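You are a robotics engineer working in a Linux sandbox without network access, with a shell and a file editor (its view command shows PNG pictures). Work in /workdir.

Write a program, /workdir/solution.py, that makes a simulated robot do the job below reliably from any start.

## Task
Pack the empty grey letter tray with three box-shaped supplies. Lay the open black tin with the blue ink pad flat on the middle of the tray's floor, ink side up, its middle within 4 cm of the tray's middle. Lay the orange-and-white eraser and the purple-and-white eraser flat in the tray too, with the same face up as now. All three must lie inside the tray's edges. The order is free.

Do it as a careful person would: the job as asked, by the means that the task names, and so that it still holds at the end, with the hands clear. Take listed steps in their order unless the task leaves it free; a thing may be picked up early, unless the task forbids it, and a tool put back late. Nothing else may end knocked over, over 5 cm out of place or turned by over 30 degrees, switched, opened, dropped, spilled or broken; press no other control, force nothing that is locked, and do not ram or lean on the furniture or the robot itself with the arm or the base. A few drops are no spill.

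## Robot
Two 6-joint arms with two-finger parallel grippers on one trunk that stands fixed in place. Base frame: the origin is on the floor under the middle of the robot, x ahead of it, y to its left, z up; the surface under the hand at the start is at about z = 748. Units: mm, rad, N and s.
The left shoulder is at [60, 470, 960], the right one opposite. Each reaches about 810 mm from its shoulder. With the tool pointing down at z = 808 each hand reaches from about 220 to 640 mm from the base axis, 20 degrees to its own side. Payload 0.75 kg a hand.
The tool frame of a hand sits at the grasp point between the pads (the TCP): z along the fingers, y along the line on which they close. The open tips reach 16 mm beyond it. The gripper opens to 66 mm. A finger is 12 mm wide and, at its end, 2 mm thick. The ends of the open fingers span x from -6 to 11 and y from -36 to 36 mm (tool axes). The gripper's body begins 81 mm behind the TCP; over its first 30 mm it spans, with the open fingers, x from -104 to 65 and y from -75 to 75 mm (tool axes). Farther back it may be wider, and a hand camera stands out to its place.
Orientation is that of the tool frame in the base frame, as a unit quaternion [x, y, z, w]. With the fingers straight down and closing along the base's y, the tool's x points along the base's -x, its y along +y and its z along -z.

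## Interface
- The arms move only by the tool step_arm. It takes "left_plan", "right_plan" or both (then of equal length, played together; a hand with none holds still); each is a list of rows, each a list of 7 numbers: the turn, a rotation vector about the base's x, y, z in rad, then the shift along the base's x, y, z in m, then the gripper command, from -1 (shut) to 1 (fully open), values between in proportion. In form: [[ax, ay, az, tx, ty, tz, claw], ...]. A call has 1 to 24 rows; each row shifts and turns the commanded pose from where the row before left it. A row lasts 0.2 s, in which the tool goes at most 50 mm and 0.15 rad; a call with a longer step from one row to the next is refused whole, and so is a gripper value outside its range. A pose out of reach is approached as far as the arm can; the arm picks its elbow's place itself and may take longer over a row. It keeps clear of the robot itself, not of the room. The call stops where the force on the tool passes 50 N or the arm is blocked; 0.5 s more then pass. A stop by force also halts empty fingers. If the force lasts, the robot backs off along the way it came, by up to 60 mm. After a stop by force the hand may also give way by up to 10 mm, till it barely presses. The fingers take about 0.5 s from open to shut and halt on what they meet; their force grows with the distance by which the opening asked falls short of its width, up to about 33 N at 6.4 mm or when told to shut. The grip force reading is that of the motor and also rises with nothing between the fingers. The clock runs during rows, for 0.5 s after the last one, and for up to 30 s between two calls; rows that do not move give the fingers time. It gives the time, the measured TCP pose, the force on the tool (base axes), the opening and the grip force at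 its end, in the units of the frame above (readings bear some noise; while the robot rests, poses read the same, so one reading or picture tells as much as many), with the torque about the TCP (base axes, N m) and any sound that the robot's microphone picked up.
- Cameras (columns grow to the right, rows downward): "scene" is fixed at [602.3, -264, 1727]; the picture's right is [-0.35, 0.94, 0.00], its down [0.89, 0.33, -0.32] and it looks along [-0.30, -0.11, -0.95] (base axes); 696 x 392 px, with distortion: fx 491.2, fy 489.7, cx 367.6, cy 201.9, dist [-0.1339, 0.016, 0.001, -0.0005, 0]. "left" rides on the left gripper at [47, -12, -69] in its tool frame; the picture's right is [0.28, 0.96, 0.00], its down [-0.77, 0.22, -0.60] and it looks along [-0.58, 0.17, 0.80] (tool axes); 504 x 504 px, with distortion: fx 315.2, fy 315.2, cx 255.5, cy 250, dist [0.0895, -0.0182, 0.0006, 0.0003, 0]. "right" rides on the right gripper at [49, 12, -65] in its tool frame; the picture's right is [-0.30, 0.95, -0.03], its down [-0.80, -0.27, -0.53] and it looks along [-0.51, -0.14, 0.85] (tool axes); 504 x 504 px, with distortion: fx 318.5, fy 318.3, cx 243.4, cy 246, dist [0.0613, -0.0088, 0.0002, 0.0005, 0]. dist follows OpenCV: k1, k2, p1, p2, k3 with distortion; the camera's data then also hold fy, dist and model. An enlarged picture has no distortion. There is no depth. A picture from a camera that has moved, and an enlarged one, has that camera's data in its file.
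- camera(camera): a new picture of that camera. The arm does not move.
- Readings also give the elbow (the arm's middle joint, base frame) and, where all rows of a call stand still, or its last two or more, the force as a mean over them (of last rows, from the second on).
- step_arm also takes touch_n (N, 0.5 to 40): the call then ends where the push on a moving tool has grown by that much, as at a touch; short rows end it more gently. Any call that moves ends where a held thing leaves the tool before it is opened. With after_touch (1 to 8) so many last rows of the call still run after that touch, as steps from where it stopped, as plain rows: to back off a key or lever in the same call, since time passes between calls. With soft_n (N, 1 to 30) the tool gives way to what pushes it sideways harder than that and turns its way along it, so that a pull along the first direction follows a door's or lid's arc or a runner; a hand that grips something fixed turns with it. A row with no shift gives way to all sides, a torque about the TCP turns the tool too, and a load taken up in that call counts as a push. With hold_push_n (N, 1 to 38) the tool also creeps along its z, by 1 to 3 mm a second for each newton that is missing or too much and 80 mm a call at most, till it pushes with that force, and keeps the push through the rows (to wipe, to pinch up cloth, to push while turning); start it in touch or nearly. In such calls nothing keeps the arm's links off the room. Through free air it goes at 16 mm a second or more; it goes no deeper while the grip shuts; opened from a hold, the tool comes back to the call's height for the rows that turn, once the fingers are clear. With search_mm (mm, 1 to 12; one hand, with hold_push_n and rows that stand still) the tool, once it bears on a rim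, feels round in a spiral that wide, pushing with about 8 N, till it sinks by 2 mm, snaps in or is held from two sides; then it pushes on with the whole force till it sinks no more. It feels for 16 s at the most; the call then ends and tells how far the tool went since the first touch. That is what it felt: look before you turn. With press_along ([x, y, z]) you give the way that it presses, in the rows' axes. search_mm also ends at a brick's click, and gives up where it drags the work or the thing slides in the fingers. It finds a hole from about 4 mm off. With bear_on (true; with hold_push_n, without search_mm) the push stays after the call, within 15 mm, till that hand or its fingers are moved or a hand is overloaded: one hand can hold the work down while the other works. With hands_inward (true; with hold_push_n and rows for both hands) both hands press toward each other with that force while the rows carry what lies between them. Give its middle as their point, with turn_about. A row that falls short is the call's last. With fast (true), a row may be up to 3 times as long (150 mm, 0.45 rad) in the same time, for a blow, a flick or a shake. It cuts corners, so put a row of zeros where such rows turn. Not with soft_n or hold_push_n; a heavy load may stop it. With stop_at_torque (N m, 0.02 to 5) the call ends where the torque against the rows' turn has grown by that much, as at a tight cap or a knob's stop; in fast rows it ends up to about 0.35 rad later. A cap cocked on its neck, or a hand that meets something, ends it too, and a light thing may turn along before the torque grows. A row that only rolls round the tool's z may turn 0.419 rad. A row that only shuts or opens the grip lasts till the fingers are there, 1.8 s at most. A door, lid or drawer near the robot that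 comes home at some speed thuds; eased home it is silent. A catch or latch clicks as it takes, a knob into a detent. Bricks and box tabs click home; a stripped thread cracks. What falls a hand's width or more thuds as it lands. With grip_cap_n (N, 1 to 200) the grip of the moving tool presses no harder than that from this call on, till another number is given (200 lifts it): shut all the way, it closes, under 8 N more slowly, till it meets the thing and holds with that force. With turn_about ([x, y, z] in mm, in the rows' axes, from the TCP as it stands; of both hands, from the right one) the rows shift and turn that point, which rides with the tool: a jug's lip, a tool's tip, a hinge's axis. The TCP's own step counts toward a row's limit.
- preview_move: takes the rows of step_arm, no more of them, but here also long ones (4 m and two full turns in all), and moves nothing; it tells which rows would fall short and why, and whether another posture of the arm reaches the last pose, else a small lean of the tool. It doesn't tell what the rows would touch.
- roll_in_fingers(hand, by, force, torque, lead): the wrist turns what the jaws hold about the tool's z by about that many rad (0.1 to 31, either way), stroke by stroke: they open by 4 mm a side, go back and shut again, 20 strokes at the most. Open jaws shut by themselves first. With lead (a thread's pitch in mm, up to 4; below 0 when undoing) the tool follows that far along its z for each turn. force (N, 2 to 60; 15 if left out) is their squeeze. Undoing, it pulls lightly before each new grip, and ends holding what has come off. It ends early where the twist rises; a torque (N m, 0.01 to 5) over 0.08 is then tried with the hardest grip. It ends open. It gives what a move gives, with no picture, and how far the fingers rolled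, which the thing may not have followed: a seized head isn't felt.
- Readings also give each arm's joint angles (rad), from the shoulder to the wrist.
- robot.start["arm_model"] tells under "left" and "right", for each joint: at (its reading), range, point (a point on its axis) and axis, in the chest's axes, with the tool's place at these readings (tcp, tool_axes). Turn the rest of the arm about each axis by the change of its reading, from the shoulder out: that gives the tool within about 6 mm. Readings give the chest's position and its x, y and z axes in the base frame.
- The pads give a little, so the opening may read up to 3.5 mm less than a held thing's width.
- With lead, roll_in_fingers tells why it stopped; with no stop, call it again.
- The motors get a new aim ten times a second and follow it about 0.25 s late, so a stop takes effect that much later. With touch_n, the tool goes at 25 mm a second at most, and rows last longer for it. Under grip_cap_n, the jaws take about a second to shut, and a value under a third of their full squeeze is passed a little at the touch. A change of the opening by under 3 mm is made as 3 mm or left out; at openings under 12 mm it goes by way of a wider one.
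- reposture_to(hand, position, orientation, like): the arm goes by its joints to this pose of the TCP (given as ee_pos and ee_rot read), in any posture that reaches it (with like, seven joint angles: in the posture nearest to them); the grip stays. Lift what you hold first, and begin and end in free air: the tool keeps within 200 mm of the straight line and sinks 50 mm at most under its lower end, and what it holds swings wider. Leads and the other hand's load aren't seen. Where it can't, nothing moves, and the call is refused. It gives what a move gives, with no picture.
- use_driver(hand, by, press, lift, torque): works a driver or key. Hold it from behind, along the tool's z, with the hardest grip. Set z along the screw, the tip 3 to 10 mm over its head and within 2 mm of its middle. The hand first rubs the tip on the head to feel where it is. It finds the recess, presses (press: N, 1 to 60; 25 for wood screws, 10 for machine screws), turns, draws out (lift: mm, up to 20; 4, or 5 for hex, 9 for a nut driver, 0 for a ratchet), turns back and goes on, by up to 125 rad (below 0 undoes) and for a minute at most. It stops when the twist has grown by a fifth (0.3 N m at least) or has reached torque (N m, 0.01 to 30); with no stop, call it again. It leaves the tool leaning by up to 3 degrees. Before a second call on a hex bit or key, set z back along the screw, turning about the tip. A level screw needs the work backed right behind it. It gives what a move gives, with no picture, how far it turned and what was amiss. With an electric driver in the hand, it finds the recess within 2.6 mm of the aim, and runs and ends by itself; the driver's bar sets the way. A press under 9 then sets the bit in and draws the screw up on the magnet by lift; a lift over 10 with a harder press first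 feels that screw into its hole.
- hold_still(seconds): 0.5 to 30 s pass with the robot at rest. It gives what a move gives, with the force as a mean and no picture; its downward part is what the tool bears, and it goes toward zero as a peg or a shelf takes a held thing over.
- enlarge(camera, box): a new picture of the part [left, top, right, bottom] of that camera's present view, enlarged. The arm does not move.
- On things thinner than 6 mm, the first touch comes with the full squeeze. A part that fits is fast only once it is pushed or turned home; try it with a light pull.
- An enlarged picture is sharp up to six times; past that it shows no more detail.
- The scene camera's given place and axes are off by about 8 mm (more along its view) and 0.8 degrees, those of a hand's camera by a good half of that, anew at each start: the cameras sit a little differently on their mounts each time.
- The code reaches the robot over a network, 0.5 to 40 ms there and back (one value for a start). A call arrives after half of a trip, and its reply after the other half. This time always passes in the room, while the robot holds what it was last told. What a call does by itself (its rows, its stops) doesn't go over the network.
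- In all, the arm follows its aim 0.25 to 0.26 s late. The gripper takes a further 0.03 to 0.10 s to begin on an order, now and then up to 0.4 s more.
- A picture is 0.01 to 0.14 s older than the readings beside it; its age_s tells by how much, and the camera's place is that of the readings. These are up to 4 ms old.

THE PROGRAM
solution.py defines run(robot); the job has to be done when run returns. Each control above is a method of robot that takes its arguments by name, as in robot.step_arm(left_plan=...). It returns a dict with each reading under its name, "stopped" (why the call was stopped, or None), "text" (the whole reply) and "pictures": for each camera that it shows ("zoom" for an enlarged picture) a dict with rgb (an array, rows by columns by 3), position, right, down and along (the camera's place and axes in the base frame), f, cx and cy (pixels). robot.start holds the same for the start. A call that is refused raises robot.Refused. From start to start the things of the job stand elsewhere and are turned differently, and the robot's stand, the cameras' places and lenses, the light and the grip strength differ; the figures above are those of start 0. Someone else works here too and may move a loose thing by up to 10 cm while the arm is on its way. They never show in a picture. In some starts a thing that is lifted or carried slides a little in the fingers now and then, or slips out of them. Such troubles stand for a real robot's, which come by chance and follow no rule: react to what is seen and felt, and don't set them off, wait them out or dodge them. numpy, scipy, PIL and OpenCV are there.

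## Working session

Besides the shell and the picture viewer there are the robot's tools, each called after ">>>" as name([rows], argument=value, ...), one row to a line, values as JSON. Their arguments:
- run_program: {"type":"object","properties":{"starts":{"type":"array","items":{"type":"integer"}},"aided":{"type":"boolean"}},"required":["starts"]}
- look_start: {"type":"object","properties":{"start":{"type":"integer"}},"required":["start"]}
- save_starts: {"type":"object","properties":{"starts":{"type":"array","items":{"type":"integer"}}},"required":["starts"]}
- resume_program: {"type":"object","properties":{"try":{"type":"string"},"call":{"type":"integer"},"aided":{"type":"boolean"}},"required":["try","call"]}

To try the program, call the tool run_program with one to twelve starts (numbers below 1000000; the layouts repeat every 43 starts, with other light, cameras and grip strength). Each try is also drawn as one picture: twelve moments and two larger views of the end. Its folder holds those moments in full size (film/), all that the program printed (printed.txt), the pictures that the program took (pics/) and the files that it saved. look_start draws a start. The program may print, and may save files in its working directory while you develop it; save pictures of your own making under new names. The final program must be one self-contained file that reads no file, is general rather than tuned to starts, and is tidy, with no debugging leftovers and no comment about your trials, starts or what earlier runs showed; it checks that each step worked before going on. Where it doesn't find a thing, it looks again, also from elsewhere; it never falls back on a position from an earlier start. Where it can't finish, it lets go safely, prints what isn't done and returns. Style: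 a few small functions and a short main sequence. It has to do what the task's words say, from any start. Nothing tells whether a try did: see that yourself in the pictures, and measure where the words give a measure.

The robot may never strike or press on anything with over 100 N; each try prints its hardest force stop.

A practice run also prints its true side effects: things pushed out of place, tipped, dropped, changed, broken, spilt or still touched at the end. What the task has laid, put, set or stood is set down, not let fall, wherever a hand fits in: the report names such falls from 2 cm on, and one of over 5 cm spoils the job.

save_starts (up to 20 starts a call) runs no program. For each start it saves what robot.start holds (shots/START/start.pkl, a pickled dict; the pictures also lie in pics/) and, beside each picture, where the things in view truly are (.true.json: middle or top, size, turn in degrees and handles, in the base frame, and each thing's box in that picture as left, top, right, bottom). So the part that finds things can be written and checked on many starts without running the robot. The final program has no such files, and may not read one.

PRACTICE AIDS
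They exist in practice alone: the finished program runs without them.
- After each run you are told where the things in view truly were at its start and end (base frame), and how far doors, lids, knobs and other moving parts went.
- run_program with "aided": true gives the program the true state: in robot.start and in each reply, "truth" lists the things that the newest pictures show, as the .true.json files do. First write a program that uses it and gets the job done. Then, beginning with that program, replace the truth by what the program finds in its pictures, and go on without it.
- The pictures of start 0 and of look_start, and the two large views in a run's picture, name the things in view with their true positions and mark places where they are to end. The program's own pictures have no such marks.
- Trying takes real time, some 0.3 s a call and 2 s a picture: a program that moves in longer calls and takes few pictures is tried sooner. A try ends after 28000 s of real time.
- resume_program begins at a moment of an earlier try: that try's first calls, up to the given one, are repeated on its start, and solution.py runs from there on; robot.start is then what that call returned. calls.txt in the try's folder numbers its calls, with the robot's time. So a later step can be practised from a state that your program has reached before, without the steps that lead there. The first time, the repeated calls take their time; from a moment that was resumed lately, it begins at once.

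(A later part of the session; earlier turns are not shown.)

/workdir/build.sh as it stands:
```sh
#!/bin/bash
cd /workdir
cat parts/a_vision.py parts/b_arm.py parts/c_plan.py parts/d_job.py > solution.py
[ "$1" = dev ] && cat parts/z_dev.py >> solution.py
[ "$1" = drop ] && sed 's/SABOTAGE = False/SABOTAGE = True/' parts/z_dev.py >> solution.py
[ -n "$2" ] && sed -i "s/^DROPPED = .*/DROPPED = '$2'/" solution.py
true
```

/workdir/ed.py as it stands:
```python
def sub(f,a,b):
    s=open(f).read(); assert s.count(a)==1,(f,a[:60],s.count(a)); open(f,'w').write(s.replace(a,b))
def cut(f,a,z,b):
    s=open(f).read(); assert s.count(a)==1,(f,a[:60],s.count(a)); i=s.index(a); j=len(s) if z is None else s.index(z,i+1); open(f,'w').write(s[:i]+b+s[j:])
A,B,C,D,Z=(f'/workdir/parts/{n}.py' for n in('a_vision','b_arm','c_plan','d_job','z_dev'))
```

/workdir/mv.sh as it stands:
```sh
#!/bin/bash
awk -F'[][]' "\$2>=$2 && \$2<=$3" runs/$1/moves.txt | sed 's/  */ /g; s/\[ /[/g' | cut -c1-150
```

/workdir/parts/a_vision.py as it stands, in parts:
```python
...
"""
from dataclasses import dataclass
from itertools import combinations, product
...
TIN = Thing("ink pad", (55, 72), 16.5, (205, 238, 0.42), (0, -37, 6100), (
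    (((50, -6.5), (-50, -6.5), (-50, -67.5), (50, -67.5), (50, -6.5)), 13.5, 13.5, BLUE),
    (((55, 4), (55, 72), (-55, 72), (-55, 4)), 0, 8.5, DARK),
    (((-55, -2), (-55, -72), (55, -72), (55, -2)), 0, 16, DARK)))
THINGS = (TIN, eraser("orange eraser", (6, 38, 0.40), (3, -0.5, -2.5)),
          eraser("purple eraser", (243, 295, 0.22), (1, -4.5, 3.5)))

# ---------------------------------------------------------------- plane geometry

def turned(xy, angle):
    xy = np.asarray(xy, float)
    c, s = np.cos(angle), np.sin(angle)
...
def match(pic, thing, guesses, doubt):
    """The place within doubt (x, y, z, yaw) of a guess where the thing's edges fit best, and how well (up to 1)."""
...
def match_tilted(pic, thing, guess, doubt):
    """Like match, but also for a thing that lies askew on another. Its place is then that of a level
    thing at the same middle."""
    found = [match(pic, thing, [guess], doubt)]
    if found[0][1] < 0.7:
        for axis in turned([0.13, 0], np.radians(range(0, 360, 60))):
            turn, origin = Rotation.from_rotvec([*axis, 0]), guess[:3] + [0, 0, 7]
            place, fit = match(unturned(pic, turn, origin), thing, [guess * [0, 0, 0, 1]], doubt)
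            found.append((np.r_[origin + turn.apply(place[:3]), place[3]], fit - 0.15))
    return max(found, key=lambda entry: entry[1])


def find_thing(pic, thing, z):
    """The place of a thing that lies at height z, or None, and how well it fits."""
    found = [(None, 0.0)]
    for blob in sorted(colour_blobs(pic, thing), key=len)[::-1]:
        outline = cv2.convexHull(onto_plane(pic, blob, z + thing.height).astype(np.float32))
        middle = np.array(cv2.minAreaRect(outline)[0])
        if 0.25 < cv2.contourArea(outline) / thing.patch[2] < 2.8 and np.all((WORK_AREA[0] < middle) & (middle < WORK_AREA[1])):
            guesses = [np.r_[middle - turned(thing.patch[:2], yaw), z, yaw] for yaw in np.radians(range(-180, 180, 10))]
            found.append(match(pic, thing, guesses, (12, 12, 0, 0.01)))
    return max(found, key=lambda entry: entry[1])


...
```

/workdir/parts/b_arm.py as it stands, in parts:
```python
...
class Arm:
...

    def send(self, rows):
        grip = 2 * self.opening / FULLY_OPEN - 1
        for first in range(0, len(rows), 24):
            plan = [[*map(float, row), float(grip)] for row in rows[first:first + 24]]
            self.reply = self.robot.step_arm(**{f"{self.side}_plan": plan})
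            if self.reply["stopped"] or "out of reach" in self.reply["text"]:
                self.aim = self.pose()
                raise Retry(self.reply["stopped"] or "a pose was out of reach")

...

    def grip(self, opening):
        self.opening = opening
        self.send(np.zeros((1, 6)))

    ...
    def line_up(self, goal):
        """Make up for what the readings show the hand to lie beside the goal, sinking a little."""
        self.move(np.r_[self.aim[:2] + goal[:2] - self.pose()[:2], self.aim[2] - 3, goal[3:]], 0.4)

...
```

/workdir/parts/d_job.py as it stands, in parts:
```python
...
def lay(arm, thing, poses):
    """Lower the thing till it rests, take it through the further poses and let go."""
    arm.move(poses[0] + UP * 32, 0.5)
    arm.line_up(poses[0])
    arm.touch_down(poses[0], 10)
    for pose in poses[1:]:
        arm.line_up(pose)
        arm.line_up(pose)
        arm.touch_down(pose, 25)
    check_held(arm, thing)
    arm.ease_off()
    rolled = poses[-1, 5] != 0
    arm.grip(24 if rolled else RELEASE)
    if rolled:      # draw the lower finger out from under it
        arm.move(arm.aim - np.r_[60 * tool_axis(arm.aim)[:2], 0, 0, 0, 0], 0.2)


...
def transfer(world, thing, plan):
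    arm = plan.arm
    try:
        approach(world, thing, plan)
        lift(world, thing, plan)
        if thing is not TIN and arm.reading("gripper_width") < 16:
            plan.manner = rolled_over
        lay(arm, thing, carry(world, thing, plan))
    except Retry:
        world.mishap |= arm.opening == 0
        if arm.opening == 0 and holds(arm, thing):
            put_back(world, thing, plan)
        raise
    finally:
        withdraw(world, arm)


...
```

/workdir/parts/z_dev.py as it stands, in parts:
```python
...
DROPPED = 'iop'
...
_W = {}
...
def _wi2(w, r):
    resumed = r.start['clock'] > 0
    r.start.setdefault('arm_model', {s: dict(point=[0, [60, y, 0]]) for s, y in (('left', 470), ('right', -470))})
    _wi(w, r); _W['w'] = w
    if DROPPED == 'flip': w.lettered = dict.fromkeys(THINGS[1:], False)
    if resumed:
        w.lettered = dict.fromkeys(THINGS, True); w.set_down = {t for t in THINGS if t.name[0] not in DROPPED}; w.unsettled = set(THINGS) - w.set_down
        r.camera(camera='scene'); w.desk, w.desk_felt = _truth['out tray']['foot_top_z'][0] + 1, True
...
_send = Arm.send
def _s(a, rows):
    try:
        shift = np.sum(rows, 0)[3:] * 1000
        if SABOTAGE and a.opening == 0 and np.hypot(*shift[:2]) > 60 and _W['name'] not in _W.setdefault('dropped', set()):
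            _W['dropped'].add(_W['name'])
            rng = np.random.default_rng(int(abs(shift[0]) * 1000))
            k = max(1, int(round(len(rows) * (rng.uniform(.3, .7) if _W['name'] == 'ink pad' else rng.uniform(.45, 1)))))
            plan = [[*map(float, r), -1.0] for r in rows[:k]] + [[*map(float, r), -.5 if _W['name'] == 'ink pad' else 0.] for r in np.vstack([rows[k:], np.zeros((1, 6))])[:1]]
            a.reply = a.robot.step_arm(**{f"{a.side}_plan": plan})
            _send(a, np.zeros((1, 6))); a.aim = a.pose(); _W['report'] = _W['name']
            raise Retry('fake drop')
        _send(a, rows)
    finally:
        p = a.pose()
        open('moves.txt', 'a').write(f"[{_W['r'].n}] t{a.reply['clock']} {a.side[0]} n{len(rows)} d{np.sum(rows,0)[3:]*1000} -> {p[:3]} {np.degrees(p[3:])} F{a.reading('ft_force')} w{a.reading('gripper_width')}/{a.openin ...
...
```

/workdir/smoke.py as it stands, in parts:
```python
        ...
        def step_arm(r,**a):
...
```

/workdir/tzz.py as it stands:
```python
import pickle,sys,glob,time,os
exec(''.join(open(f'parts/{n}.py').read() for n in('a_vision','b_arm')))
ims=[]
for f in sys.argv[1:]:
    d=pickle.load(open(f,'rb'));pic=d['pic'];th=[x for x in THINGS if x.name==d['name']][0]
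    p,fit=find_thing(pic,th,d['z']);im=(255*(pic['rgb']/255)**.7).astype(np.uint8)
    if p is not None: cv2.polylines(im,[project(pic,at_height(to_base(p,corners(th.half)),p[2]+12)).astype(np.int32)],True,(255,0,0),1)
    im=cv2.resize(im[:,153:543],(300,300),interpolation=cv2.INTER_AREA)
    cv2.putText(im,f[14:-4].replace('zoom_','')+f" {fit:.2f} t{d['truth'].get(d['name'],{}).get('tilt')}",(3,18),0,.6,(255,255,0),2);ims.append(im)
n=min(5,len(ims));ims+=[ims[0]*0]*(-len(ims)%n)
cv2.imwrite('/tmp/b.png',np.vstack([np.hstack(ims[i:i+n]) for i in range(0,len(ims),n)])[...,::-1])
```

```bash
cd /workdir && ls runs/020_start60/look_1[6-9]* runs/020_start60/zoom_1[6-7]*; grep -n "orange\|purple" runs/020_start60/log.txt | sed -n 12,60p | cut -c1-160; python3 tl.py runs/020_start60/look_166.pkl runs/020_start60/look_176.pkl runs/020_start60/look_292.pkl runs/020_start45/look_316.pkl runs/020_start52/look_312.pkl
```

```text
runs/020_start60/look_166.pkl
runs/020_start60/look_176.pkl
runs/020_start60/look_186.pkl
runs/020_start60/look_196.pkl
runs/020_start60/zoom_161.pkl
runs/020_start60/zoom_162.pkl
runs/020_start60/zoom_163.pkl
runs/020_start60/zoom_171.pkl
runs/020_start60/zoom_172.pkl
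runs/020_start60/zoom_173.pkl
51:[130] PLAN orange eraser as_it_lay left at [-4.   0.   0.7] ypr [180.  -8.   0.] open 52.0 (0.5s)
52:[133] hand orange eraser [315.7 202.1 747.1   2.6] fit 0.96 err [ -4.3 -10.9] 3deg dz -2 tilt 0
53:[136] hand orange eraser [317.2 207.3 746.1   2.6] fit 0.96 err [-2.8 -5.7] 5deg dz -3 tilt 0
55:[151] hand orange eraser [318.7 209.5 745.    2.6] fit 0.93 err [-1.3 -3.5] 5deg dz -4 tilt 0
61:[162] scene orange eraser [316.4 214.7 750.6   1.9] fit 0.46 err [-1.6  0.7] -4deg dz 2 tilt 90
62:[163] scene purple eraser [ 553.1 -293.5  750.6   -0.3] fit 0.93 err [ -3.9 -13.5] -0deg dz 2 tilt 0
63:[163] packing the orange eraser
64:[163] PLAN orange eraser as_it_lay left at [-4.   0.   0.7] ypr [180.  -8.   0.] open 52.0 (0.6s)
65:[166] hand orange eraser [315.6 205.7 749.5   2. ] fit 0.49 err [-2.4 -8.3] 2deg dz 1 tilt 90
69:[172] scene orange eraser [316.4 214.7 750.6   1.9] fit 0.45 err [-1.6  0.7] -4deg dz 2 tilt 90
70:[173] scene purple eraser [ 553.1 -293.5  750.6   -0.3] fit 0.93 err [ -3.9 -13.5] -0deg dz 2 tilt 0
71:[173] packing the orange eraser
72:[173] PLAN orange eraser as_it_lay left at [-4.   0.   0.7] ypr [ 0. -8.  0.] open 52.0 (0.7s)
73:[176] hand orange eraser [317.9 206.5 749.4   2. ] fit 0.49 err [-0.1 -7.5] 3deg dz 0 tilt 90
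77:[182] scene orange eraser [316.4 214.8 750.6   1.9] fit 0.45 err [-1.6  0.8] -4deg dz 2 tilt 90
78:[183] scene purple eraser [ 553.1 -293.5  750.6   -0.3] fit 0.93 err [ -3.9 -13.5] -0deg dz 2 tilt 0
79:[183] packing the orange eraser
80:[183] PLAN orange eraser as_it_lay left at [-4.   0.   4.2] ypr [180.   16.   -6.3] open 52.0 (0.5s)
81:[186] hand orange eraser [326.9 204.3 755.1   2. ] fit 0.48 err [ 8.9 -9.7] 2deg dz 6 tilt 90
85:[192] scene orange eraser [316.5 214.4 750.6   1.9] fit 0.45 err [-1.5  0.4] -3deg dz 2 tilt 90
86:[193] scene purple eraser [ 553.1 -293.5  750.6   -0.3] fit 0.93 err [ -3.9 -13.5] -0deg dz 2 tilt 0
87:[193] packing the orange eraser
88:[193] PLAN orange eraser as_it_lay left at [16.  0.  0.] ypr [180.   0.   0.] open 52.0 (0.6s)
89:[196] hand orange eraser [319.5 204.7 750.6   2. ] fit 0.49 err [ 1.5 -9.3] 3deg dz 2 tilt 90
93:[202] scene orange eraser [316.6 214.4 750.6   1.9] fit 0.45 err [-1.4  0.4] -3deg dz 2 tilt 90
94:[203] scene purple eraser [ 553.1 -293.5  750.6   -0.3] fit 0.93 err [ -3.9 -13.5] -0deg dz 2 tilt 0
95:[203] packing the orange eraser
96:[203] PLAN orange eraser as_it_lay left at [-4.   0.   0.7] ypr [192.6  -8.    0. ] open 52.0 (0.6s)
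97:[206] hand orange eraser [315.1 205.4 748.3   2.1] fit 0.49 err [-2.9 -8.6] 4deg dz -1 tilt 90
101:[212] scene orange eraser [316.5 215.2 750.6   1.9] fit 0.45 err [-1.5  1.2] -3deg dz 2 tilt 90
102:[213] scene purple eraser [ 553.1 -293.5  750.6   -0.3] fit 0.93 err [ -3.9 -13.5] -0deg dz 2 tilt 0
103:[213] packing the orange eraser
104:[213] PLAN orange eraser as_it_lay left at [16.   0.   0.7] ypr [ 0. -8.  0.] open 52.0 (0.6s)
105:[216] hand orange eraser [319.5 205.4 749.5   2.1] fit 0.50 err [ 1.5 -8.6] 4deg dz 1 tilt 90
109:[222] scene orange eraser [316.6 214.4 750.6   1.9] fit 0.46 err [-1.4  0.4] -3deg dz 2 tilt 90
110:[223] scene purple eraser [ 553.1 -293.5  750.6   -0.3] fit 0.93 err [ -3.9 -13.5] -0deg dz 2 tilt 0
111:[223] packing the orange eraser
112:[223] PLAN orange eraser as_it_lay left at [-4.   0.   0.7] ypr [167.4  -8.    0. ] open 52.0 (0.7s)
113:[226] hand orange eraser [315.1 205.4 749.4   2. ] fit 0.49 err [-2.9 -8.6] 3deg dz 0 tilt 90
117:[232] scene orange eraser [316.4 214.8 750.6   1.9] fit 0.45 err [-1.6  0.8] -4deg dz 2 tilt 90
118:[233] scene purple eraser [ 553.1 -293.5  750.6   -0.3] fit 0.93 err [ -3.9 -13.5] -0deg dz 2 tilt 0
119:[233] packing the orange eraser
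120:[233] PLAN orange eraser as_it_lay left at [-4.   0.   1.4] ypr [167.4  16.    0. ] open 52.0 (0.6s)
121:[236] hand orange eraser [326.1 203.5 752.8   2. ] fit 0.49 err [  8.1 -10.5] 2deg dz 4 tilt 90
125:[242] scene orange eraser [316.4 214.8 750.6   1.9] fit 0.45 err [-1.6  0.8] -4deg dz 2 tilt 90
126:[243] scene purple eraser [ 553.  -293.6  750.6   -0.3] fit 0.93 err [ -4.  -13.6] -0deg dz 2 tilt 0
127:[243] packing the orange eraser
128:[243] PLAN orange eraser as_it_lay left at [-4.   0.   0.7] ypr [-12.6  -8.    0. ] open 52.0 (0.6s)
129:[246] hand orange eraser [318.7 206.5 749.5   2. ] fit 0.48 err [ 0.7 -7.5] 3deg dz 1 tilt 90
0.07601571083068848
```

View /tmp/b.png

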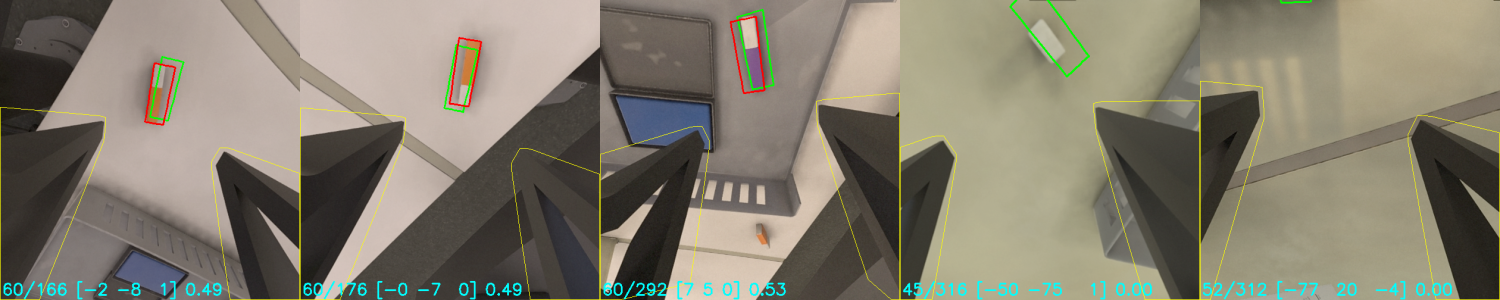

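```bash
cd /workdir && ./mv.sh 020_start45 252 310; echo; grep "^\[2[3-9]\|^\[30" runs/020_start45/log.txt | cut -c1-150 | grep -v scene
```

```text
[252] t264.2 r n1 d[0.2 0. -2.5] -> [382.5 -248.3 757.9] [-0.3 -23.7 -0.7] F[-1.1 -0.9 8. ] w43.8/44.0 g0.1 
[253] t264.9 r n1 d[0. 0. -2.5] -> [382.5 -248.3 757.9] [-0.3 -23.7 -0.7] F[-1.8 -1.8 10.2] w44.1/44.0 g0.1 
[255] t265.8 r n1 d[0. 0. 3.] -> [382.5 -248.3 757.9] [-0.3 -23.7 -0.7] F[-1. -0.5 8. ] w44.1/44.0 g0.5 
[256] t266.7 r n1 d[0. 0. 0.] -> [383.1 -248.3 757.7] [-0.6 -23.5 -0.6] F[3.8 1.4 4.6] w21.0/0 g32.5 
[257] t268.4 r n6 d[0. 0. 102.2] -> [377.4 -250.7 841.7] [-0.4 -25.8 -1.3] F[-3.8 -2. -8.1] w21.0/0 g32.8 
[258] t269.2 r n1 d[0. 0. 18.2] -> [377.3 -250.5 858.9] [-0.4 -25.8 -1.4] F[-3.5 -2.6 -8.8] w21.0/0 g33.4 
[260] t277.9 r n38 d[4.4 16.2 28.4] -> [387.5 -221.6 907.2] [140. 66.4 1.1] F[-2.6 1.3 2.5] w20.6/0 g33.2 
[263] t280.9 r n5 d[0. 0. -68.] -> [385.3 -222.7 841.1] [140.3 67. 1.2] F[-5.7 -1.1 4.9] w20.6/0 g32.4 
[264] t281.6 r n1 d[0.9 2.6 -3. ] -> [384.7 -222.7 835.6] [140.1 67. 1.7] F[-17. -5. 5.9] w20.6/0 g33.1 
[265] t282.5 r n2 d[0. 0. -19.] -> [386.4 -221.7 817.4] [139.9 67.2 1.7] F[-17. -5.8 6.8] w20.6/0 g32.5 
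[266] t283.3 r n1 d[-0. 0.6 -2.5] -> [387.2 -221.3 816.5] [140. 67. 1.4] F[-7.5 -2.3 5. ] w20.6/0 g33.1 
[267] t284.0 r n1 d[0. 0. -2.5] -> [387.2 -220.9 814.7] [140. 67. 1.3] F[-6.3 -2.5 4.4] w20.6/0 g33.0 
[268] t284.7 r n1 d[0. 0. -2.5] -> [386.7 -221.4 811.6] [139.9 67. 1.4] F[-7.2 -2.2 4.9] w20.6/0 g33.3 
[269] t285.4 r n1 d[0. 0. -2.5] -> [386.3 -221.4 809.2] [140. 67. 1.3] F[-4.9 -1.6 5.4] w20.6/0 g33.1 
[270] t286.1 r n1 d[0. 0.5 -2.5] -> [385.6 -221.3 806.6] [139.9 67.1 1.5] F[-16.5 -5.7 9.1] w20.6/0 g33.1 
[271] t286.8 r n1 d[0.3 0.5 -2.5] -> [387.3 -220.6 806.7] [139.9 67.2 1.3] F[-18.5 -6.2 12.7] w20.6/0 g33.0 
[272] t287.6 r n1 d[0. 0. -2.5] -> [387.4 -220.4 806.7] [139.8 67.2 1.2] F[-15.8 -5.2 14.2] w20.6/0 g33.2 
[273] t289.1 r n5 d[21.5 -18.6 -0.9] -> [405.9 -231. 805.8] [139.9 59.5 1. ] F[-10.8 0.5 14.1] w20.6/0 g33.4 
[274] t289.8 r n1 d[4.5 -9.3 -3. ] -> [414.1 -239.9 806. ] [139.4 58.6 0.4] F[-16.4 0.9 17.1] w20.6/0 g33.2 
[275] t290.5 r n1 d[0. 0. 0.] -> [414.2 -240. 806. ] [139.4 58.6 0.4] F[-16.6 -0.6 17.6] w20.6/0 g33.3 
[276] t291.2 r n1 d[-1.5 -0.1 -2.5] -> [414.3 -240.2 806. ] [139.3 58.7 0.3] F[-6.5 1.4 18.4] w20.6/0 g33.3 
[277] t291.9 r n1 d[0. 0. -2.5] -> [414.4 -240.3 806. ] [139.5 58.6 0.2] F[-3.5 0.6 20.2] w20.6/0 g33.0 
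[278] t294.1 r n8 d[2.9 -5.8 -0.4] -> [422.3 -244.1 804.4] [139.1 42.2 -0.9] F[12.2 5.9 22.3] w21.0/0 g33.1 
[279] t294.9 r n1 d[-1.9 -4.5 -3. ] -> [421.5 -246.2 804.6] [139.3 41.7 -1.7] F[14.7 9.2 22.8] w21.0/0 g32.7 
[280] t295.6 r n1 d[0. 0. 0.] -> [421.5 -246.5 804.5] [139.2 41.7 -1.7] F[11.7 8.4 25.2] w21.0/0 g33.0 
[281] t296.3 r n1 d[-0.5 -0.9 -2.5] -> [421.6 -246.7 804.6] [139.2 41.7 -1.7] F[14.5 9.3 27.7] w21.0/0 g32.9 
[282] t297.0 r n1 d[0. 0. -2.5] -> [421.7 -246.9 804.6] [139.2 41.7 -1.7] F[11.2 6.1 32. ] w21.0/0 g33.6 
[283] t299.3 r n9 d[-0.8 -2.3 -1.5] -> [432. -253.5 801. ] [138.4 21.3 -3.1] F[17.4 9.2 30.3] w21.0/0 g33.2 
[284] t300.0 r n1 d[-7. 0.8 -3. ] -> [432.5 -255.6 800.8] [138.2 20.1 -3.6] F[22.7 8.1 33.1] w21.0/0 g32.9 
[285] t300.8 r n1 d[0. 0. 0.] -> [432.3 -255.7 800.8] [138.1 20. -3.6] F[22.4 7.6 34.2] w20.6/0 g33.5 
[286] t301.5 r n1 d[0. 0. 3.] -> [432.2 -255.7 800.8] [138.1 20.1 -3.6] F[18.5 7. 28.2] w20.6/0 g33.1 
[287] t302.2 r n1 d[0. 0. 3.] -> [431. -256.2 800.7] [138.3 20. -3.4] F[18.9 8.1 24.1] w20.6/0 g32.7 
[288] t302.9 r n1 d[0. 0. 3.] -> [429.4 -257.2 800.9] [138.4 20.1 -3. ] F[17.6 6.8 22.9] w20.6/0 g32.9 
[289] t303.6 r n1 d[0. 0. 3.] -> [427.8 -258.5 800.8] [138.5 20.2 -2.5] F[16.2 7.2 19.9] w20.6/0 g33.4 
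[290] t304.3 r n1 d[0. 0. 3.] -> [424.7 -260.4 800.7] [138.7 20.3 -1.9] F[13.9 4.7 14.8] w20.6/0 g33.5 
[291] t305.0 r n1 d[0. 0. 3.] -> [423.4 -261.6 800.7] [138.9 20.4 -1.3] F[11.6 5.4 13.6] w20.6/0 g33.2 
[292] t305.8 r n1 d[0. 0. 3.] -> [422. -262.6 800.7] [138.9 20.5 -0.9] F[12.1 5.9 10.7] w20.6/0 g33.1 
[293] t306.6 r n1 d[0. 0. 3.] -> [420. -264.3 800.4] [139. 20.5 -0.3] F[11.3 5.3 6.8] w20.6/0 g32.9 
[294] t307.3 r n1 d[0. 0. 3.] -> [419.1 -265. 800.6] [139.3 20.6 -0.1] F[10.6 5.5 6.2] w20.6/0 g33.2 
[295] t308.0 r n1 d[0. 0. 3.] -> [417.4 -266.1 800.5] [139.5 20.8 0.3] F[9. 3.9 2.4] w20.6/0 g33.4 
[296] t308.9 r n1 d[0. 0. 0.] -> [415.2 -267.1 799.6] [139.5 20.9 0.7] F[2.2 1. 1.4] w37.8/38.0 g0.1 
[297] t310.2 r n4 d[0. 0. 66.3] -> [408.6 -268.9 853.2] [139.6 21.7 2.7] F[-3.4 -1.5 -9.5] w37.8/38.0 g0.2 
[298] t310.9 r n1 d[0. 0. 12.8] -> [409.2 -268.8 865.9] [139.6 21.7 2.7] F[-2.9 -1.9 -8.5] w37.8/38.0 g0.0 
[299] t312.7 r n6 d[-106.1 -104.6 76.4] -> [313.7 -372.3 953.5] [139.6 1.3 1.3] F[12.2 5.1 0.5] w65.8/66.0 g0.0 
[301] t320.1 r n32 d[-22.5 -254.9 0. ] -> [283.3 -622.3 956.9] [-34.6 -0.3 0.3] F[-7.3 5.3 -3.8] w65.8/66.0 g0.1 
[306] t325.1 l n12 d[14.3 -286.1 0. ] -> [295.2 341.7 963.7] [-28.2 -0.6 -1. ] F[-2.7 2.1 -3.2] w66.1/66.0 g0.1 
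[307] t325.8 l n1 d[0. 0. 0.] -> [294.9 341. 963.5] [-28.5 -0.5 -0.9] F[0.6 1.4 -0.8] w66.1/66.0 g0.0 
[309] t328.8 l n12 d[-14.3 286.1 0. ] -> [281.5 618.8 963.3] [34.1 -0.5 -0.9] F[-0.7 0.4 -4.1] w66.1/66.0 g0.0 
[310] t331.7 r n12 d[14.3 286.1 0. ] -> [296.4 -344.3 953.4] [28. -0.7 0.2] F[9.2 3.2 -0.2] w65.8/66.0 g0.0 

[26] touch 3.2 at [ 276.6 -372.1  760.9] off [1.5 1. ] lag 11.7 F [ 1.5  0.  22.6]
[27] hand ink pad [ 328.4 -339.2  754.5   -3.1] fit 0.83 err [2.4 2.8] 1deg dz -3 tilt 0
[29] held? w 2.1 g 33.2 tip [ 276.3 -371.9  760.9]
[234] tray [445.5 -16.  757.9   4.5] 0.71 moved 5 err [-4.5  4. ] 1deg dz 1 tilt 0
[237] packing the orange eraser
[237] PLAN orange eraser end_over_end right at [20.  0.  2.] ypr [  0. -24.   0.] open 44.0 (0.1s)
[240] hand orange eraser [ 367.3 -250.6  755.7    0. ] fit 0.98 err [ 5.3 -5.6] 2deg dz -1 tilt 180
[243] hand orange eraser [ 362.8 -248.4  750.1   -0. ] fit 0.99 err [ 0.8 -3.4] -1deg dz -7 tilt 180
[253] touch -2.0 at [ 382.5 -248.3  757.9] off [-0.3  0.1] lag 4.0 F [-1.8 -1.8 10.2]
[254] hand orange eraser [ 361.3 -245.4  752.6    0. ] fit 0.99 err [-0.7 -0.4] -1deg dz -4 tilt 180
[256] held? w 21.0 g 32.5 tip [ 383.1 -248.3  757.7]
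[258] held? w 21.0 g 33.4 tip [ 377.3 -250.5  858.9]
[258] end_over_end
[260] held? w 20.6 g 33.2 tip [ 387.5 -221.6  907.2]
[262] tray [443.5 -22.5 757.9   4.5] 0.70 moved 15 err [-6.5 -2.5] 1deg dz 1 tilt 0
[262] TARGET [ 386.3 -220.1  808.6] [140.  66.   0.]
[272] touch -1.9 at [ 387.4 -220.4  806.7] off [ 1.1 -0.3] lag 5.6 F [-15.8  -5.2  14.2]
[277] touch 8.3 at [ 414.4 -240.3  806. ] off [4. 0.] lag 15.8 F [-3.5  0.6 20.2]
[282] touch 22.4 at [ 421.7 -246.9  804.6] off [1.3 1.8] lag 25.5 F [11.2  6.1 32. ]
[285] touch 41.4 at [ 432.3 -255.7  800.8] off [ 7.3 -3. ] lag 27.7 F [22.4  7.6 34.2]
[285] held? w 20.6 g 33.5 tip [ 432.3 -255.7  800.8]
[303] tray [443.5 -22.5 757.9   4.5] 0.71 moved 15 err [-6.5 -2.5] 1deg dz 1 tilt 0
[305] packing the orange eraser
```

```bash
cd /workdir && ./mv.sh 020_start46 392 450; echo; grep "^\[3[0-9][0-9]\|^\[4[0-4][0-9]" runs/020_start46/log.txt | cut -c1-150 | grep -v "scene\|tray"
```

```text
[393] t384.3 r n1 d[0. 0. 3.] -> [487.5 -318.5 765. ] [-40.5 -29. -1. ] F[-15.5 -3.4 9.3] w43.1/44.0 g0.0 
[394] t385.7 r n1 d[0. 0. 0.] -> [489.3 -316.9 764.8] [-40.8 -29. -0.5] F[-16.7 -1.3 6.9] w20.9/0 g32.0 
[395] t387.5 r n6 d[0. 0. 95.9] -> [485.7 -318.9 838.3] [-41.1 -30.7 -2.5] F[-2.6 -0.1 -9.2] w20.9/0 g31.8 
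[396] t388.2 r n1 d[0. 0. 22.5] -> [486.6 -318.7 861.3] [-41.3 -30.7 -2.5] F[-3.8 -1. -8.8] w20.9/0 g32.1 
[397] t393.4 r n23 d[30. -13.9 29.6] -> [534.6 -352.5 911.9] [-80.1 60.8 -0. ] F[3.6 1.4 3.2] w20.9/0 g32.0 
[400] t396.3 r n5 d[0. 0. -68.] -> [533.6 -353. 845. ] [-80.3 61.3 -0.2] F[1.6 0.3 4.4] w20.9/0 g32.2 
[401] t397.0 r n1 d[1.8 2.5 -3. ] -> [532.5 -353.4 839.8] [-80.3 61.5 -0.8] F[-17.3 -12.3 4. ] w20.9/0 g31.5 
[402] t397.9 r n2 d[0. 0. -19.] -> [532.5 -352.9 822.4] [-80.3 61.6 -0.9] F[-17.6 -12.5 5.7] w20.9/0 g32.0 
[403] t398.6 r n1 d[1.2 1. -2.5] -> [533.3 -351.9 819.4] [-80.3 61.6 -0.9] F[-16.7 -11.9 5.4] w20.9/0 g31.8 
[404] t399.4 r n1 d[0.8 0.6 -2.5] -> [534.2 -351.1 816.1] [-80.3 61.6 -0.9] F[-18.3 -12.5 6. ] w20.9/0 g32.1 
[405] t400.1 r n1 d[0.5 0.3 -2.5] -> [534.6 -350.8 813.1] [-80.3 61.6 -0.9] F[-18. -12.9 5.5] w21.0/0 g31.7 
[406] t400.8 r n1 d[0.3 0.1 -2.5] -> [534.7 -350.3 810.9] [-80.5 61.6 -0.9] F[-16.5 -11.2 5.2] w21.0/0 g32.4 
[407] t401.5 r n1 d[0.3 -0.1 -2.5] -> [535.3 -350.3 807.6] [-80.4 61.6 -0.9] F[-17.8 -13.1 6. ] w21.0/0 g32.2 
[408] t402.2 r n1 d[0. -0.1 -2.5] -> [535.5 -349.9 805. ] [-80.3 61.5 -0.8] F[-14.3 -10.4 5.6] w21.0/0 g32.3 
[409] t402.9 r n1 d[-0.1 -0.2 -2.5] -> [535.6 -349.9 804.1] [-80.3 61.5 -0.7] F[-12.2 -8.3 6.5] w21.0/0 g32.0 
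[410] t403.6 r n1 d[0. 0. -2.5] -> [535.8 -349.9 804.1] [-80.3 61.6 -0.5] F[-15.3 -10.3 10.2] w21.0/0 g32.0 
[411] t405.0 r n4 d[-5.5 28.3 -1.3] -> [536.5 -329.5 803.9] [-81. 55. 0.4] F[-2. -5.1 11.1] w21.0/0 g31.7 
[412] t405.7 r n1 d[-6.5 9.8 -3. ] -> [532.1 -317.4 804.1] [-80.5 54.4 0.8] F[-9.1 -11.5 10.7] w21.0/0 g32.2 
[413] t406.4 r n1 d[0. 0. 0.] -> [532. -317.3 804.1] [-80.5 54.3 0.8] F[-9.7 -10.8 12.2] w20.9/0 g32.2 
[414] t407.1 r n1 d[-0.8 -1. -2.5] -> [531.9 -317.2 804. ] [-80.6 54.3 0.9] F[1. -2.9 12.3] w20.9/0 g31.5 
[415] t407.8 r n1 d[0. 0. -2.5] -> [532. -317. 804.] [-80.6 54.3 1. ] F[-1. -5. 14.3] w20.9/0 g32.4 
[416] t409.7 r n7 d[-3.6 6.3 -0.9] -> [530.5 -305.2 802. ] [-80.1 39.3 1.6] F[17.8 8.5 14.1] w20.9/0 g31.9 
[417] t410.4 r n1 d[-2.8 -1.8 -3. ] -> [530.1 -305.1 801.9] [-79.8 38.7 2. ] F[19.4 9.1 15.4] w20.9/0 g31.9 
[418] t411.2 r n1 d[0. 0. 0.] -> [530. -305.1 801.8] [-79.8 38.7 2. ] F[18.2 9. 16.5] w20.9/0 g32.1 
[419] t411.9 r n1 d[-0.9 -0.8 -2.5] -> [529.8 -305.2 801.8] [-79.8 38.7 2.1] F[18.7 9.2 19.9] w20.9/0 g32.2 
[420] t412.6 r n1 d[0. 0. -2.5] -> [529.8 -305.2 801.8] [-79.7 38.7 2.1] F[16.2 8.8 21.4] w20.9/0 g31.9 
[421] t414.7 r n8 d[-2.3 -0.7 -1.8] -> [520.3 -299.4 786.4] [-80.2 20. 1.2] F[13.6 4.8 11.3] w21.0/0 g31.7 
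[422] t415.4 r n1 d[6.3 -1.5 -3. ] -> [521.9 -301.4 782.7] [-80. 19.8 0.6] F[-17.1 -10.3 11.8] w21.0/0 g31.9 
[423] t416.1 r n1 d[0. 0. 0.] -> [522. -301.6 782.3] [-80. 19.8 0.6] F[-14.5 -9.6 11.1] w20.9/0 g32.6 
[424] t416.8 r n1 d[1.5 0.3 -2.5] -> [523.1 -301.3 780.3] [-80. 19.7 0.5] F[-17. -10.5 11. ] w20.9/0 g31.9 
[425] t417.6 r n1 d[1.4 0.1 -2.5] -> [523.5 -301.9 777.3] [-80.1 19.9 0.3] F[-14.5 -9.1 13.3] w20.9/0 g31.9 
[426] t418.3 r n1 d[1.3 0.4 -2.5] -> [524. -302.1 773.9] [-80.1 19.9 0.2] F[-14.6 -9.3 13.2] w20.9/0 g32.1 
[427] t419.0 r n1 d[1. 0.5 -2.5] -> [525. -301.7 770.3] [-80.1 19.9 -0. ] F[-15.5 -9.3 11.7] w20.9/0 g31.6 
[428] t419.7 r n1 d[0.7 0.3 -2.5] -> [525.5 -301.7 767.9] [-80. 19.9 -0. ] F[-15.8 -9.5 12.2] w20.9/0 g31.6 
[429] t420.4 r n1 d[0.5 0.3 -2.5] -> [526. -301.1 764.9] [-80. 19.9 -0.1] F[-14.3 -9.8 10.6] w20.9/0 g32.0 
[430] t421.1 r n1 d[0.3 0.1 -2.5] -> [526.5 -300.6 762.9] [-80.1 19.9 -0. ] F[-13. -8.1 11.8] w20.9/0 g31.7 
[431] t421.8 r n1 d[0.1 -0.1 -2.5] -> [526.3 -300.7 759.4] [-80.1 19.9 -0. ] F[-14.4 -8.5 11.4] w20.9/0 g31.5 
[432] t422.6 r n1 d[0.1 -0.1 -2.5] -> [526.4 -300.7 759. ] [-80.1 19.9 -0. ] F[-19.5 -10.9 15.9] w20.9/0 g32.3 
[433] t423.3 r n1 d[0. 0. -2.5] -> [526.5 -300.7 758.9] [-80.1 19.9 -0. ] F[-23.2 -11.8 18.2] w20.9/0 g32.2 
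[434] t424.0 r n1 d[0. 0. 3.] -> [526.5 -300.8 758.9] [-80.1 19.9 -0.1] F[-22.4 -11.6 16.4] w20.9/0 g31.9 
[435] t424.7 r n1 d[0. 0. 3.] -> [526.4 -300.8 759. ] [-80.1 19.9 -0.1] F[-18.6 -10.1 9.8] w20.9/0 g31.8 
[436] t425.4 r n1 d[0. 0. 3.] -> [526.3 -300.8 759.1] [-80.1 19.9 -0.1] F[-15.4 -9.7 7.7] w20.9/0 g31.7 
[437] t426.1 r n1 d[0. 0. 3.] -> [526. -300.7 759.1] [-80.1 19.8 -0.2] F[-13.8 -8.6 3.6] w20.9/0 g31.7 
[438] t426.8 r n1 d[0. 0. 3.] -> [524.8 -300.5 759.1] [-80.3 19.7 -0.4] F[-8.6 -5.9 0. ] w20.9/0 g31.8 
[439] t427.6 r n1 d[0. 0. 3.] -> [523.7 -300.7 759.3] [-80.4 19.8 -0.6] F[-4.6 -3.8 1.1] w20.9/0 g32.2 
[440] t428.3 r n1 d[0. 0. 3.] -> [521.9 -301.4 759.5] [-80.5 19.9 -1.1] F[-8.3 -5.5 -2.4] w20.9/0 g32.1 
[441] t429.0 r n1 d[0. 0. 3.] -> [521.1 -301.5 759.5] [-80.5 20. -1.5] F[-5.3 -3.4 -2.3] w20.9/0 g32.4 
[442] t429.7 r n1 d[0. 0. 3.] -> [519.6 -302.4 760.2] [-80.5 20.2 -1.9] F[-9.5 -5. -4. ] w20.9/0 g32.0 
[443] t430.6 r n1 d[0. 0. 0.] -> [519.8 -302.1 761.4] [-80.7 20.3 -2. ] F[-10.5 -5.3 -3. ] w37.8/38.0 g0.1 
[444] t432.3 r n6 d[0. 0. 105.4] -> [521.2 -299.8 857.7] [-80.6 20.4 -2.9] F[-2.5 -1.8 -8.9] w37.8/38.0 g0.0 
[445] t433.0 r n1 d[0. 0. 9.] -> [521.7 -299.6 866.4] [-80.5 20.5 -2.9] F[-2.2 -1.5 -8.6] w37.8/38.0 g0.0 
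[446] t435.1 r n8 d[-229.1 -54. 71. ] -> [300. -347.2 959.4] [-80.7 1.9 -0.8] F[12.3 6.2 1.3] w65.8/66.0 g0.0 
[447] t437.7 r n10 d[-13.6 -276.3 0. ] -> [283.5 -623. 960.7] [-35. 0.3 0.1] F[9.4 -4.7 3.9] w65.8/66.0 g0.0 

[311] packing the purple eraser
[311] PLAN purple eraser end_over_end right at [-20.   0.   2.] ypr [180. -24.   0.] open 44.0 (0.1s)
[314] hand purple eraser [ 400.3 -275.   756.5   -2.9] fit 0.93 err [-4.7  6. ] -4deg dz -1 tilt 180
[317] hand purple eraser [ 402.6 -278.   756.5   -2.9] fit 0.91 err [-2.4  3. ] -4deg dz -1 tilt 180
[327] touch 2.1 at [ 420.6 -272.8  762.9] off [-1.3 -0.4] lag 8.1 F [-25.3 -12.6  16.4]
[328] hand purple eraser [ 404.1 -279.5  756.4   -2.9] fit 0.87 err [-0.9  1.5] -4deg dz -2 tilt 180
[330] held? w 21.6 g 31.8 tip [ 419.2 -267.5  762.8]
[332] held? w 21.3 g 31.6 tip [ 420.6 -273.7  861.2]
[332] end_over_end
[334] held? w 21.3 g 31.9 tip [ 425.9 -259.9  911. ]
[336] TARGET [ 426.3 -260.1  808.4] [140.  66.   0.]
[343] touch 8.0 at [ 427.5 -260.   816.4] off [1.3 0. ] lag 8.0 F [-14.5  -3.5  11.7]
[348] touch 17.1 at [ 454.7 -281.2  814.8] off [ 4.8 -1.3] lag 17.4 F [-14.1   0.2  19.8]
[353] touch 28.4 at [ 461.1 -285.3  811. ] off [1.5 2.7] lag 24.5 F [ 9.3  5.3 25.6]
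[358] touch 24.2 at [ 465.1 -296.   784.5] off [ 0.8 -4. ] lag 9.0 F [-16.6  -6.6  12.1]
[358] held? w 20.9 g 31.4 tip [ 465.1 -296.   784.5]
[376] packing the purple eraser
[376] PLAN purple eraser end_over_end right at [20.   0.   2.5] ypr [  0. -30.   0.] open 44.0 (0.4s)
[379] hand purple eraser [ 470.8 -304.1  757.7   -0.7] fit 0.95 err [-1.2  4.9] -4deg dz -0 tilt 180
[382] hand purple eraser [ 473.  -305.6  757.7   -0.7] fit 0.95 err [1.  3.4] -4deg dz -0 tilt 180
[391] touch 3.8 at [ 487.5 -318.5  765.1] off [-0.6  0.2] lag 7.3 F [-13.4  -3.1  12.3]
[392] hand purple eraser [ 473.8 -306.3  760.3   -0.7] fit 0.95 err [1.8 2.7] -3deg dz 2 tilt 180
[394] held? w 20.9 g 32.0 tip [ 489.3 -316.9  764.8]
[396] held? w 20.9 g 32.1 tip [ 486.6 -318.7  861.3]
[396] end_over_end
[397] held? w 20.9 g 32.0 tip [ 534.6 -352.5  911.9]
[399] TARGET [ 535.4 -350.5  809.2] [-80.  60.   0.]
[410] touch -5.1 at [ 535.8 -349.9  804.1] off [0.4 0.6] lag 4.9 F [-15.3 -10.3  10.2]
[415] touch 5.8 at [ 532. -317.  804.] off [2.  2.7] lag 15.9 F [-1.  -5.  14.3]
[420] touch 18.9 at [ 529.8 -305.2  801.8] off [2.1 1.8] lag 24.7 F [16.2  8.8 21.4]
[433] touch -1.4 at [ 526.5 -300.7  758.9] off [-0.2  0.2] lag 12.7 F [-23.2 -11.8  18.2]
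[433] held? w 20.9 g 32.2 tip [ 526.5 -300.7  758.9]
```

```bash
cd /workdir && grep "^\[3[6-7][0-9]\|^\[4[5-9][0-9]\|^\[5[0-9][0-9]\|^\[6[0-1][0-9]" runs/020_start46/log.txt | cut -c1-150 | grep -v "ink pad\|orange\|tray"; python3 tzz.py $(ls runs/020_start46/zoom_{376,45?,53?,61?}.pkl 2>/dev/null | awk 'NR==1||NR%3==1')
```

```text
[376] scene purple eraser [ 468.5 -305.6  758.8   -0.6] fit 0.94 err [-3.5  3.4] 0deg dz 1 tilt 180
[376] packing the purple eraser
[376] PLAN purple eraser end_over_end right at [20.   0.   2.5] ypr [  0. -30.   0.] open 44.0 (0.4s)
[379] hand purple eraser [ 470.8 -304.1  757.7   -0.7] fit 0.95 err [-1.2  4.9] -4deg dz -0 tilt 180
[452] scene purple eraser [ 518.2 -275.7  758.8   -1.3] fit 0.93 err [-16.8  69.3] -79deg dz -108 tilt 90
[452] packing the purple eraser
[452] PLAN purple eraser end_over_end right at [20.   0.   2.8] ypr [180.  34.   0.] open 44.0 (0.3s)
[456] hand purple eraser [ 517.4 -274.2  762.1   -1.4] fit 0.95 err [-17.6  70.8] -85deg dz -105 tilt 90
[459] hand purple eraser [ 519.6 -278.   761.    -1.4] fit 0.91 err [-15.4  67. ] -86deg dz -106 tilt 90
[469] touch 0.7 at [ 524.4 -297.9  765.6] off [ 1.3 -0.2] lag 6.7 F [-21.3  -4.4  12.8]
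[470] hand purple eraser [ 518.9 -262.2  758.3   -1.4] fit 0.78 err [-16.1  82.8] -87deg dz -109 tilt 90
[472] held? w 20.9 g 31.9 tip [ 524.8 -298.3  765.6]
[474] held? w 20.9 g 32.1 tip [ 522.7 -300.1  859.4]
[474] end_over_end
[475] held? w 20.9 g 32.1 tip [ 454.8 -430.8  912.4]
[477] TARGET [ 455.4 -430.5  810.2] [100. -56.   0.]
[489] touch -4.0 at [ 458.3 -430.   806.2] off [3.  0.5] lag 8.5 F [-13.   -6.8  11.7]
[494] touch 6.8 at [ 452.1 -397.5  805.9] off [2.3 1.5] lag 19.2 F [ -7.6 -10.9  21.5]
[498] touch 20.4 at [ 451.2 -383.1  803.8] off [3.7 2.9] lag 25.6 F [17.   5.3 30. ]
[511] touch -1.0 at [ 446.8 -380.8  759.3] off [ 0.4 -0.9] lag 12.1 F [-14.4  -6.3  21.9]
[511] held? w 20.9 g 31.7 tip [ 446.8 -380.8  759.3]
[530] scene purple eraser [ 440.5 -358.9  758.8   -1.3] fit 0.93 err [-17.5  65.1] -46deg dz -107 tilt 91
[530] packing the purple eraser
[530] PLAN purple eraser end_over_end right at [-20.    0.    3.2] ypr [ 0. 40.  0.] open 44.0 (0.4s)
[533] hand purple eraser [ 430.  -366.4  749.8   -1.4] fit 0.81 err [-28.   57.6] -52deg dz -116 tilt 91
[536] hand purple eraser [ 433.7 -368.6  752.    -1.4] fit 0.78 err [-24.3  55.4] -53deg dz -114 tilt 91
[548] touch -1.5 at [ 431.  -348.8  760.5] off [ 0.3 -0. ] lag 9.5 F [-17.4  -8.7  16.7]
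[549] hand purple eraser [ 432.9 -372.3  755.1   -1.5] fit 0.66 err [-25.1  51.7] -56deg dz -111 tilt 91
[551] held? w 21.1 g 32.3 tip [ 434.  -348.1  760.5]
[553] held? w 21.1 g 32.2 tip [ 429.8 -350.2  860.2]
[553] end_over_end
[555] held? w 21.0 g 32.2 tip [ 378.5 -309.7  911.7]
[557] TARGET [ 380.9 -309.4  809.7] [-20. -50.   0.]
[567] touch 2.0 at [ 380.4 -309.8  811.7] off [-0.5 -0.4] lag 9.5 F [-15.3  -5.2  12.7]
[572] touch 11.1 at [ 415.4 -320.3  809.8] off [ 4.8 -0.1] lag 18.6 F [-3.4  1.5 25.8]
[575] touch 24.0 at [ 424.9 -323.   807.2] off [2.  1.7] lag 22.0 F [ 9.5  5.6 29.5]
[578] touch 42.2 at [ 433.8 -328.1  802.5] off [ 5.1 -1.3] lag 23.3 F [19.5  6.1 28.9]
[578] held? w 20.9 g 32.1 tip [ 433.8 -328.1  802.5]
[598] scene purple eraser [ 434.9 -354.7  758.8    2.9] fit 0.91 err [-2.1 -9.7] -0deg dz 1 tilt 0
[598] packing the purple eraser
[598] PLAN purple eraser as_it_lay right at [-4.  0.  0.] ypr [180.   0.   0.] open 52.0 (0.6s)
[601] hand purple eraser [ 436.4 -341.9  756.5    2.8] fit 0.91 err [-0.6  3.1] -3deg dz -1 tilt 0
[604] hand purple eraser [ 436.4 -344.2  757.6    2.8] fit 0.93 err [-0.6  0.8] -4deg dz -0 tilt 0
[616] touch 0.2 at [ 440.4 -345.9  759. ] off [ 0.3 -0.3] lag 11.2 F [-4.9 -3.  19. ]
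[617] hand purple eraser [ 436.4 -345.7  759.     2.8] fit 0.91 err [-0.6 -0.7] -4deg dz 1 tilt 0
[619] held? w 20.9 g 32.3 tip [ 440.7 -342.1  758.9]
```

View /tmp/b.png

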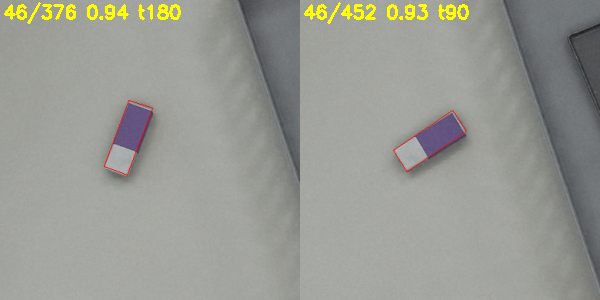

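```bash
cd /workdir && cp -r parts parts_v3 && python3 - <<'E'
from ed import *
sub(A,"from dataclasses import dataclass","from dataclasses import dataclass, replace")
sub(A,'''

# ---------------------------------------------------------------- plane geometry
''','''

def shapes(thing):
    """The ways that a thing can look: as it lies and, for an eraser, fallen on a narrow side."""
    ratio = thing.height / (2 * thing.half[1])
    on_side = [(np.multiply(path, (1, ratio)), foot / ratio, top / ratio, tint) for path, foot, top, tint in thing.edges]
    return [thing] if thing is TIN else [thing, replace(thing, edges=on_side)]


# ---------------------------------------------------------------- plane geometry
''')
sub(A,'''    found = [match(pic, thing, [guess], doubt)]
    if found[0][1] < 0.7:''','''    found = [match(pic, shape, [guess], doubt) for shape in shapes(thing)]
    if all(fit < 0.7 for _, fit in found):''')
sub(A,"            found.append(match(pic, thing, guesses, (12, 12, 0, 0.01)))","            found += [match(pic, shape, guesses, (12, 12, 0, 0.01)) for shape in shapes(thing)]")
sub(B,"    def send(self, rows):","    def send(self, rows, **options):")
sub(B,'''self.robot.step_arm(**{f"{self.side}_plan": plan})''','''self.robot.step_arm(**{f"{self.side}_plan": plan}, **options)''')
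sub(B,'''    def grip(self, opening):
        self.opening = opening
        self.send(np.zeros((1, 6)))''','''    def grip(self, opening, force=200):
        self.opening = opening
        self.send(np.zeros((1, 6)), grip_cap_n=force)''')
sub(D,'''    for pose in poses[1:]:
        arm.line_up(pose)
''','''    for pose in poses[1:]:
        arm.grip(0, force=8)        # lightly, so that it can turn between the pads
        arm.line_up(pose)
''')
sub(D,'''    except Retry:
        world.mishap''','''    except (Retry, world.robot.Refused):
        world.mishap''')
sub(Z,"def _s(a, rows):","def _s(a, rows, **o):")
sub(Z,"        _send(a, rows)\n","        _send(a, rows, **o)\n")
sub(Z,"k = max(1, int(round(len(rows) * (rng.uniform(.3, .7) if _W['name'] == 'ink pad' else rng.uniform(.45, 1)))))","k = min(23, max(1, int(round(len(rows) * (rng.uniform(.3, .7) if _W['name'] == 'ink pad' else rng.uniform(.45, 1))))))")
sub(Z,"    if DROPPED == 'flip': w.lettered = dict.fromkeys(THINGS[1:], False)","    if DROPPED == 'flip': w.lettered = dict.fromkeys(THINGS[1:], False); w.mishap = True")
sub(Z,"        w.lettered = dict.fromkeys(THINGS, True);","        w.mishap = True; w.lettered = dict.fromkeys(THINGS, True);")
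E
./build.sh dev p && python3 smoke.py; cat t2.py | head -30; grep -n "^37[0-6]\|^ *37[0-6]" runs/020_start46/calls.txt | cut -c1-100; grep -n "^ *23[0-6]" runs/020_start45/calls.txt | cut -c1-100
```

```text
3/0: 1 [149] all three lie in the tray; 1/1: 16 [548] not done: ink pad; 8/2: 22 [725] not done: purple eraser; 12/3: 17 [491] not done: orange eraser; 5/4: 1 [140] all three lie in the tray; 9/5: 11 [319] all three lie in the tray; 14/6: 2 [177] all three lie in the tray; 0/7: 27 [765] not done: purple eraser
import tt
from tt import *
from multiprocessing import Pool
def one(f):
    d=pickle.load(open(f,'rb'));th=[x for x in THINGS if x.name==d['name']][0];t=d['truth'];c=np.array(t['centre']);o=[]
    for u in(0,.25,.4,.55):
        tt.UNSEEN=u;q,f2=match_tilted(d['pic'],th,d['guess'],d['doubt']);o.append((f2,apart(q,c)))
    m=apart(d['guess'],c)
    if m<40 and any(a<.6 or b>14 for a,b in o) or m>=40 and any(a>.4 and b>14 for a,b in o): return f[7:-4].replace('_start','/').replace('look_','')+f" {th.name[0]} {d['doubt'][0]} t{t['tilt']} moved {m:.0f} "+' | '.join(f'{a:.2f} e{b:.0f}' for a,b in o)
fs=[f for f in sorted(glob.glob('runs/01[568]*/look*')) if not (f.startswith('runs/018') and f[-7:-4]>'110')]
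print(len(fs),*filter(None,Pool(4).map(one,fs)),sep='\n')
370:370 366.2 s step_arm
371:371 368.3 s step_arm
372:372 368.4 s camera
373:373 368.8 s enlarge
374:374 369.9 s enlarge
375:375 370.1 s enlarge
376:376 370.1 s enlarge
230:230 244.3 s step_arm
231:231 245.8 s step_arm
232:232 248.5 s step_arm
233:233 248.5 s camera
234:234 249.0 s enlarge
235:235 250.1 s enlarge
236:236 250.2 s enlarge
```

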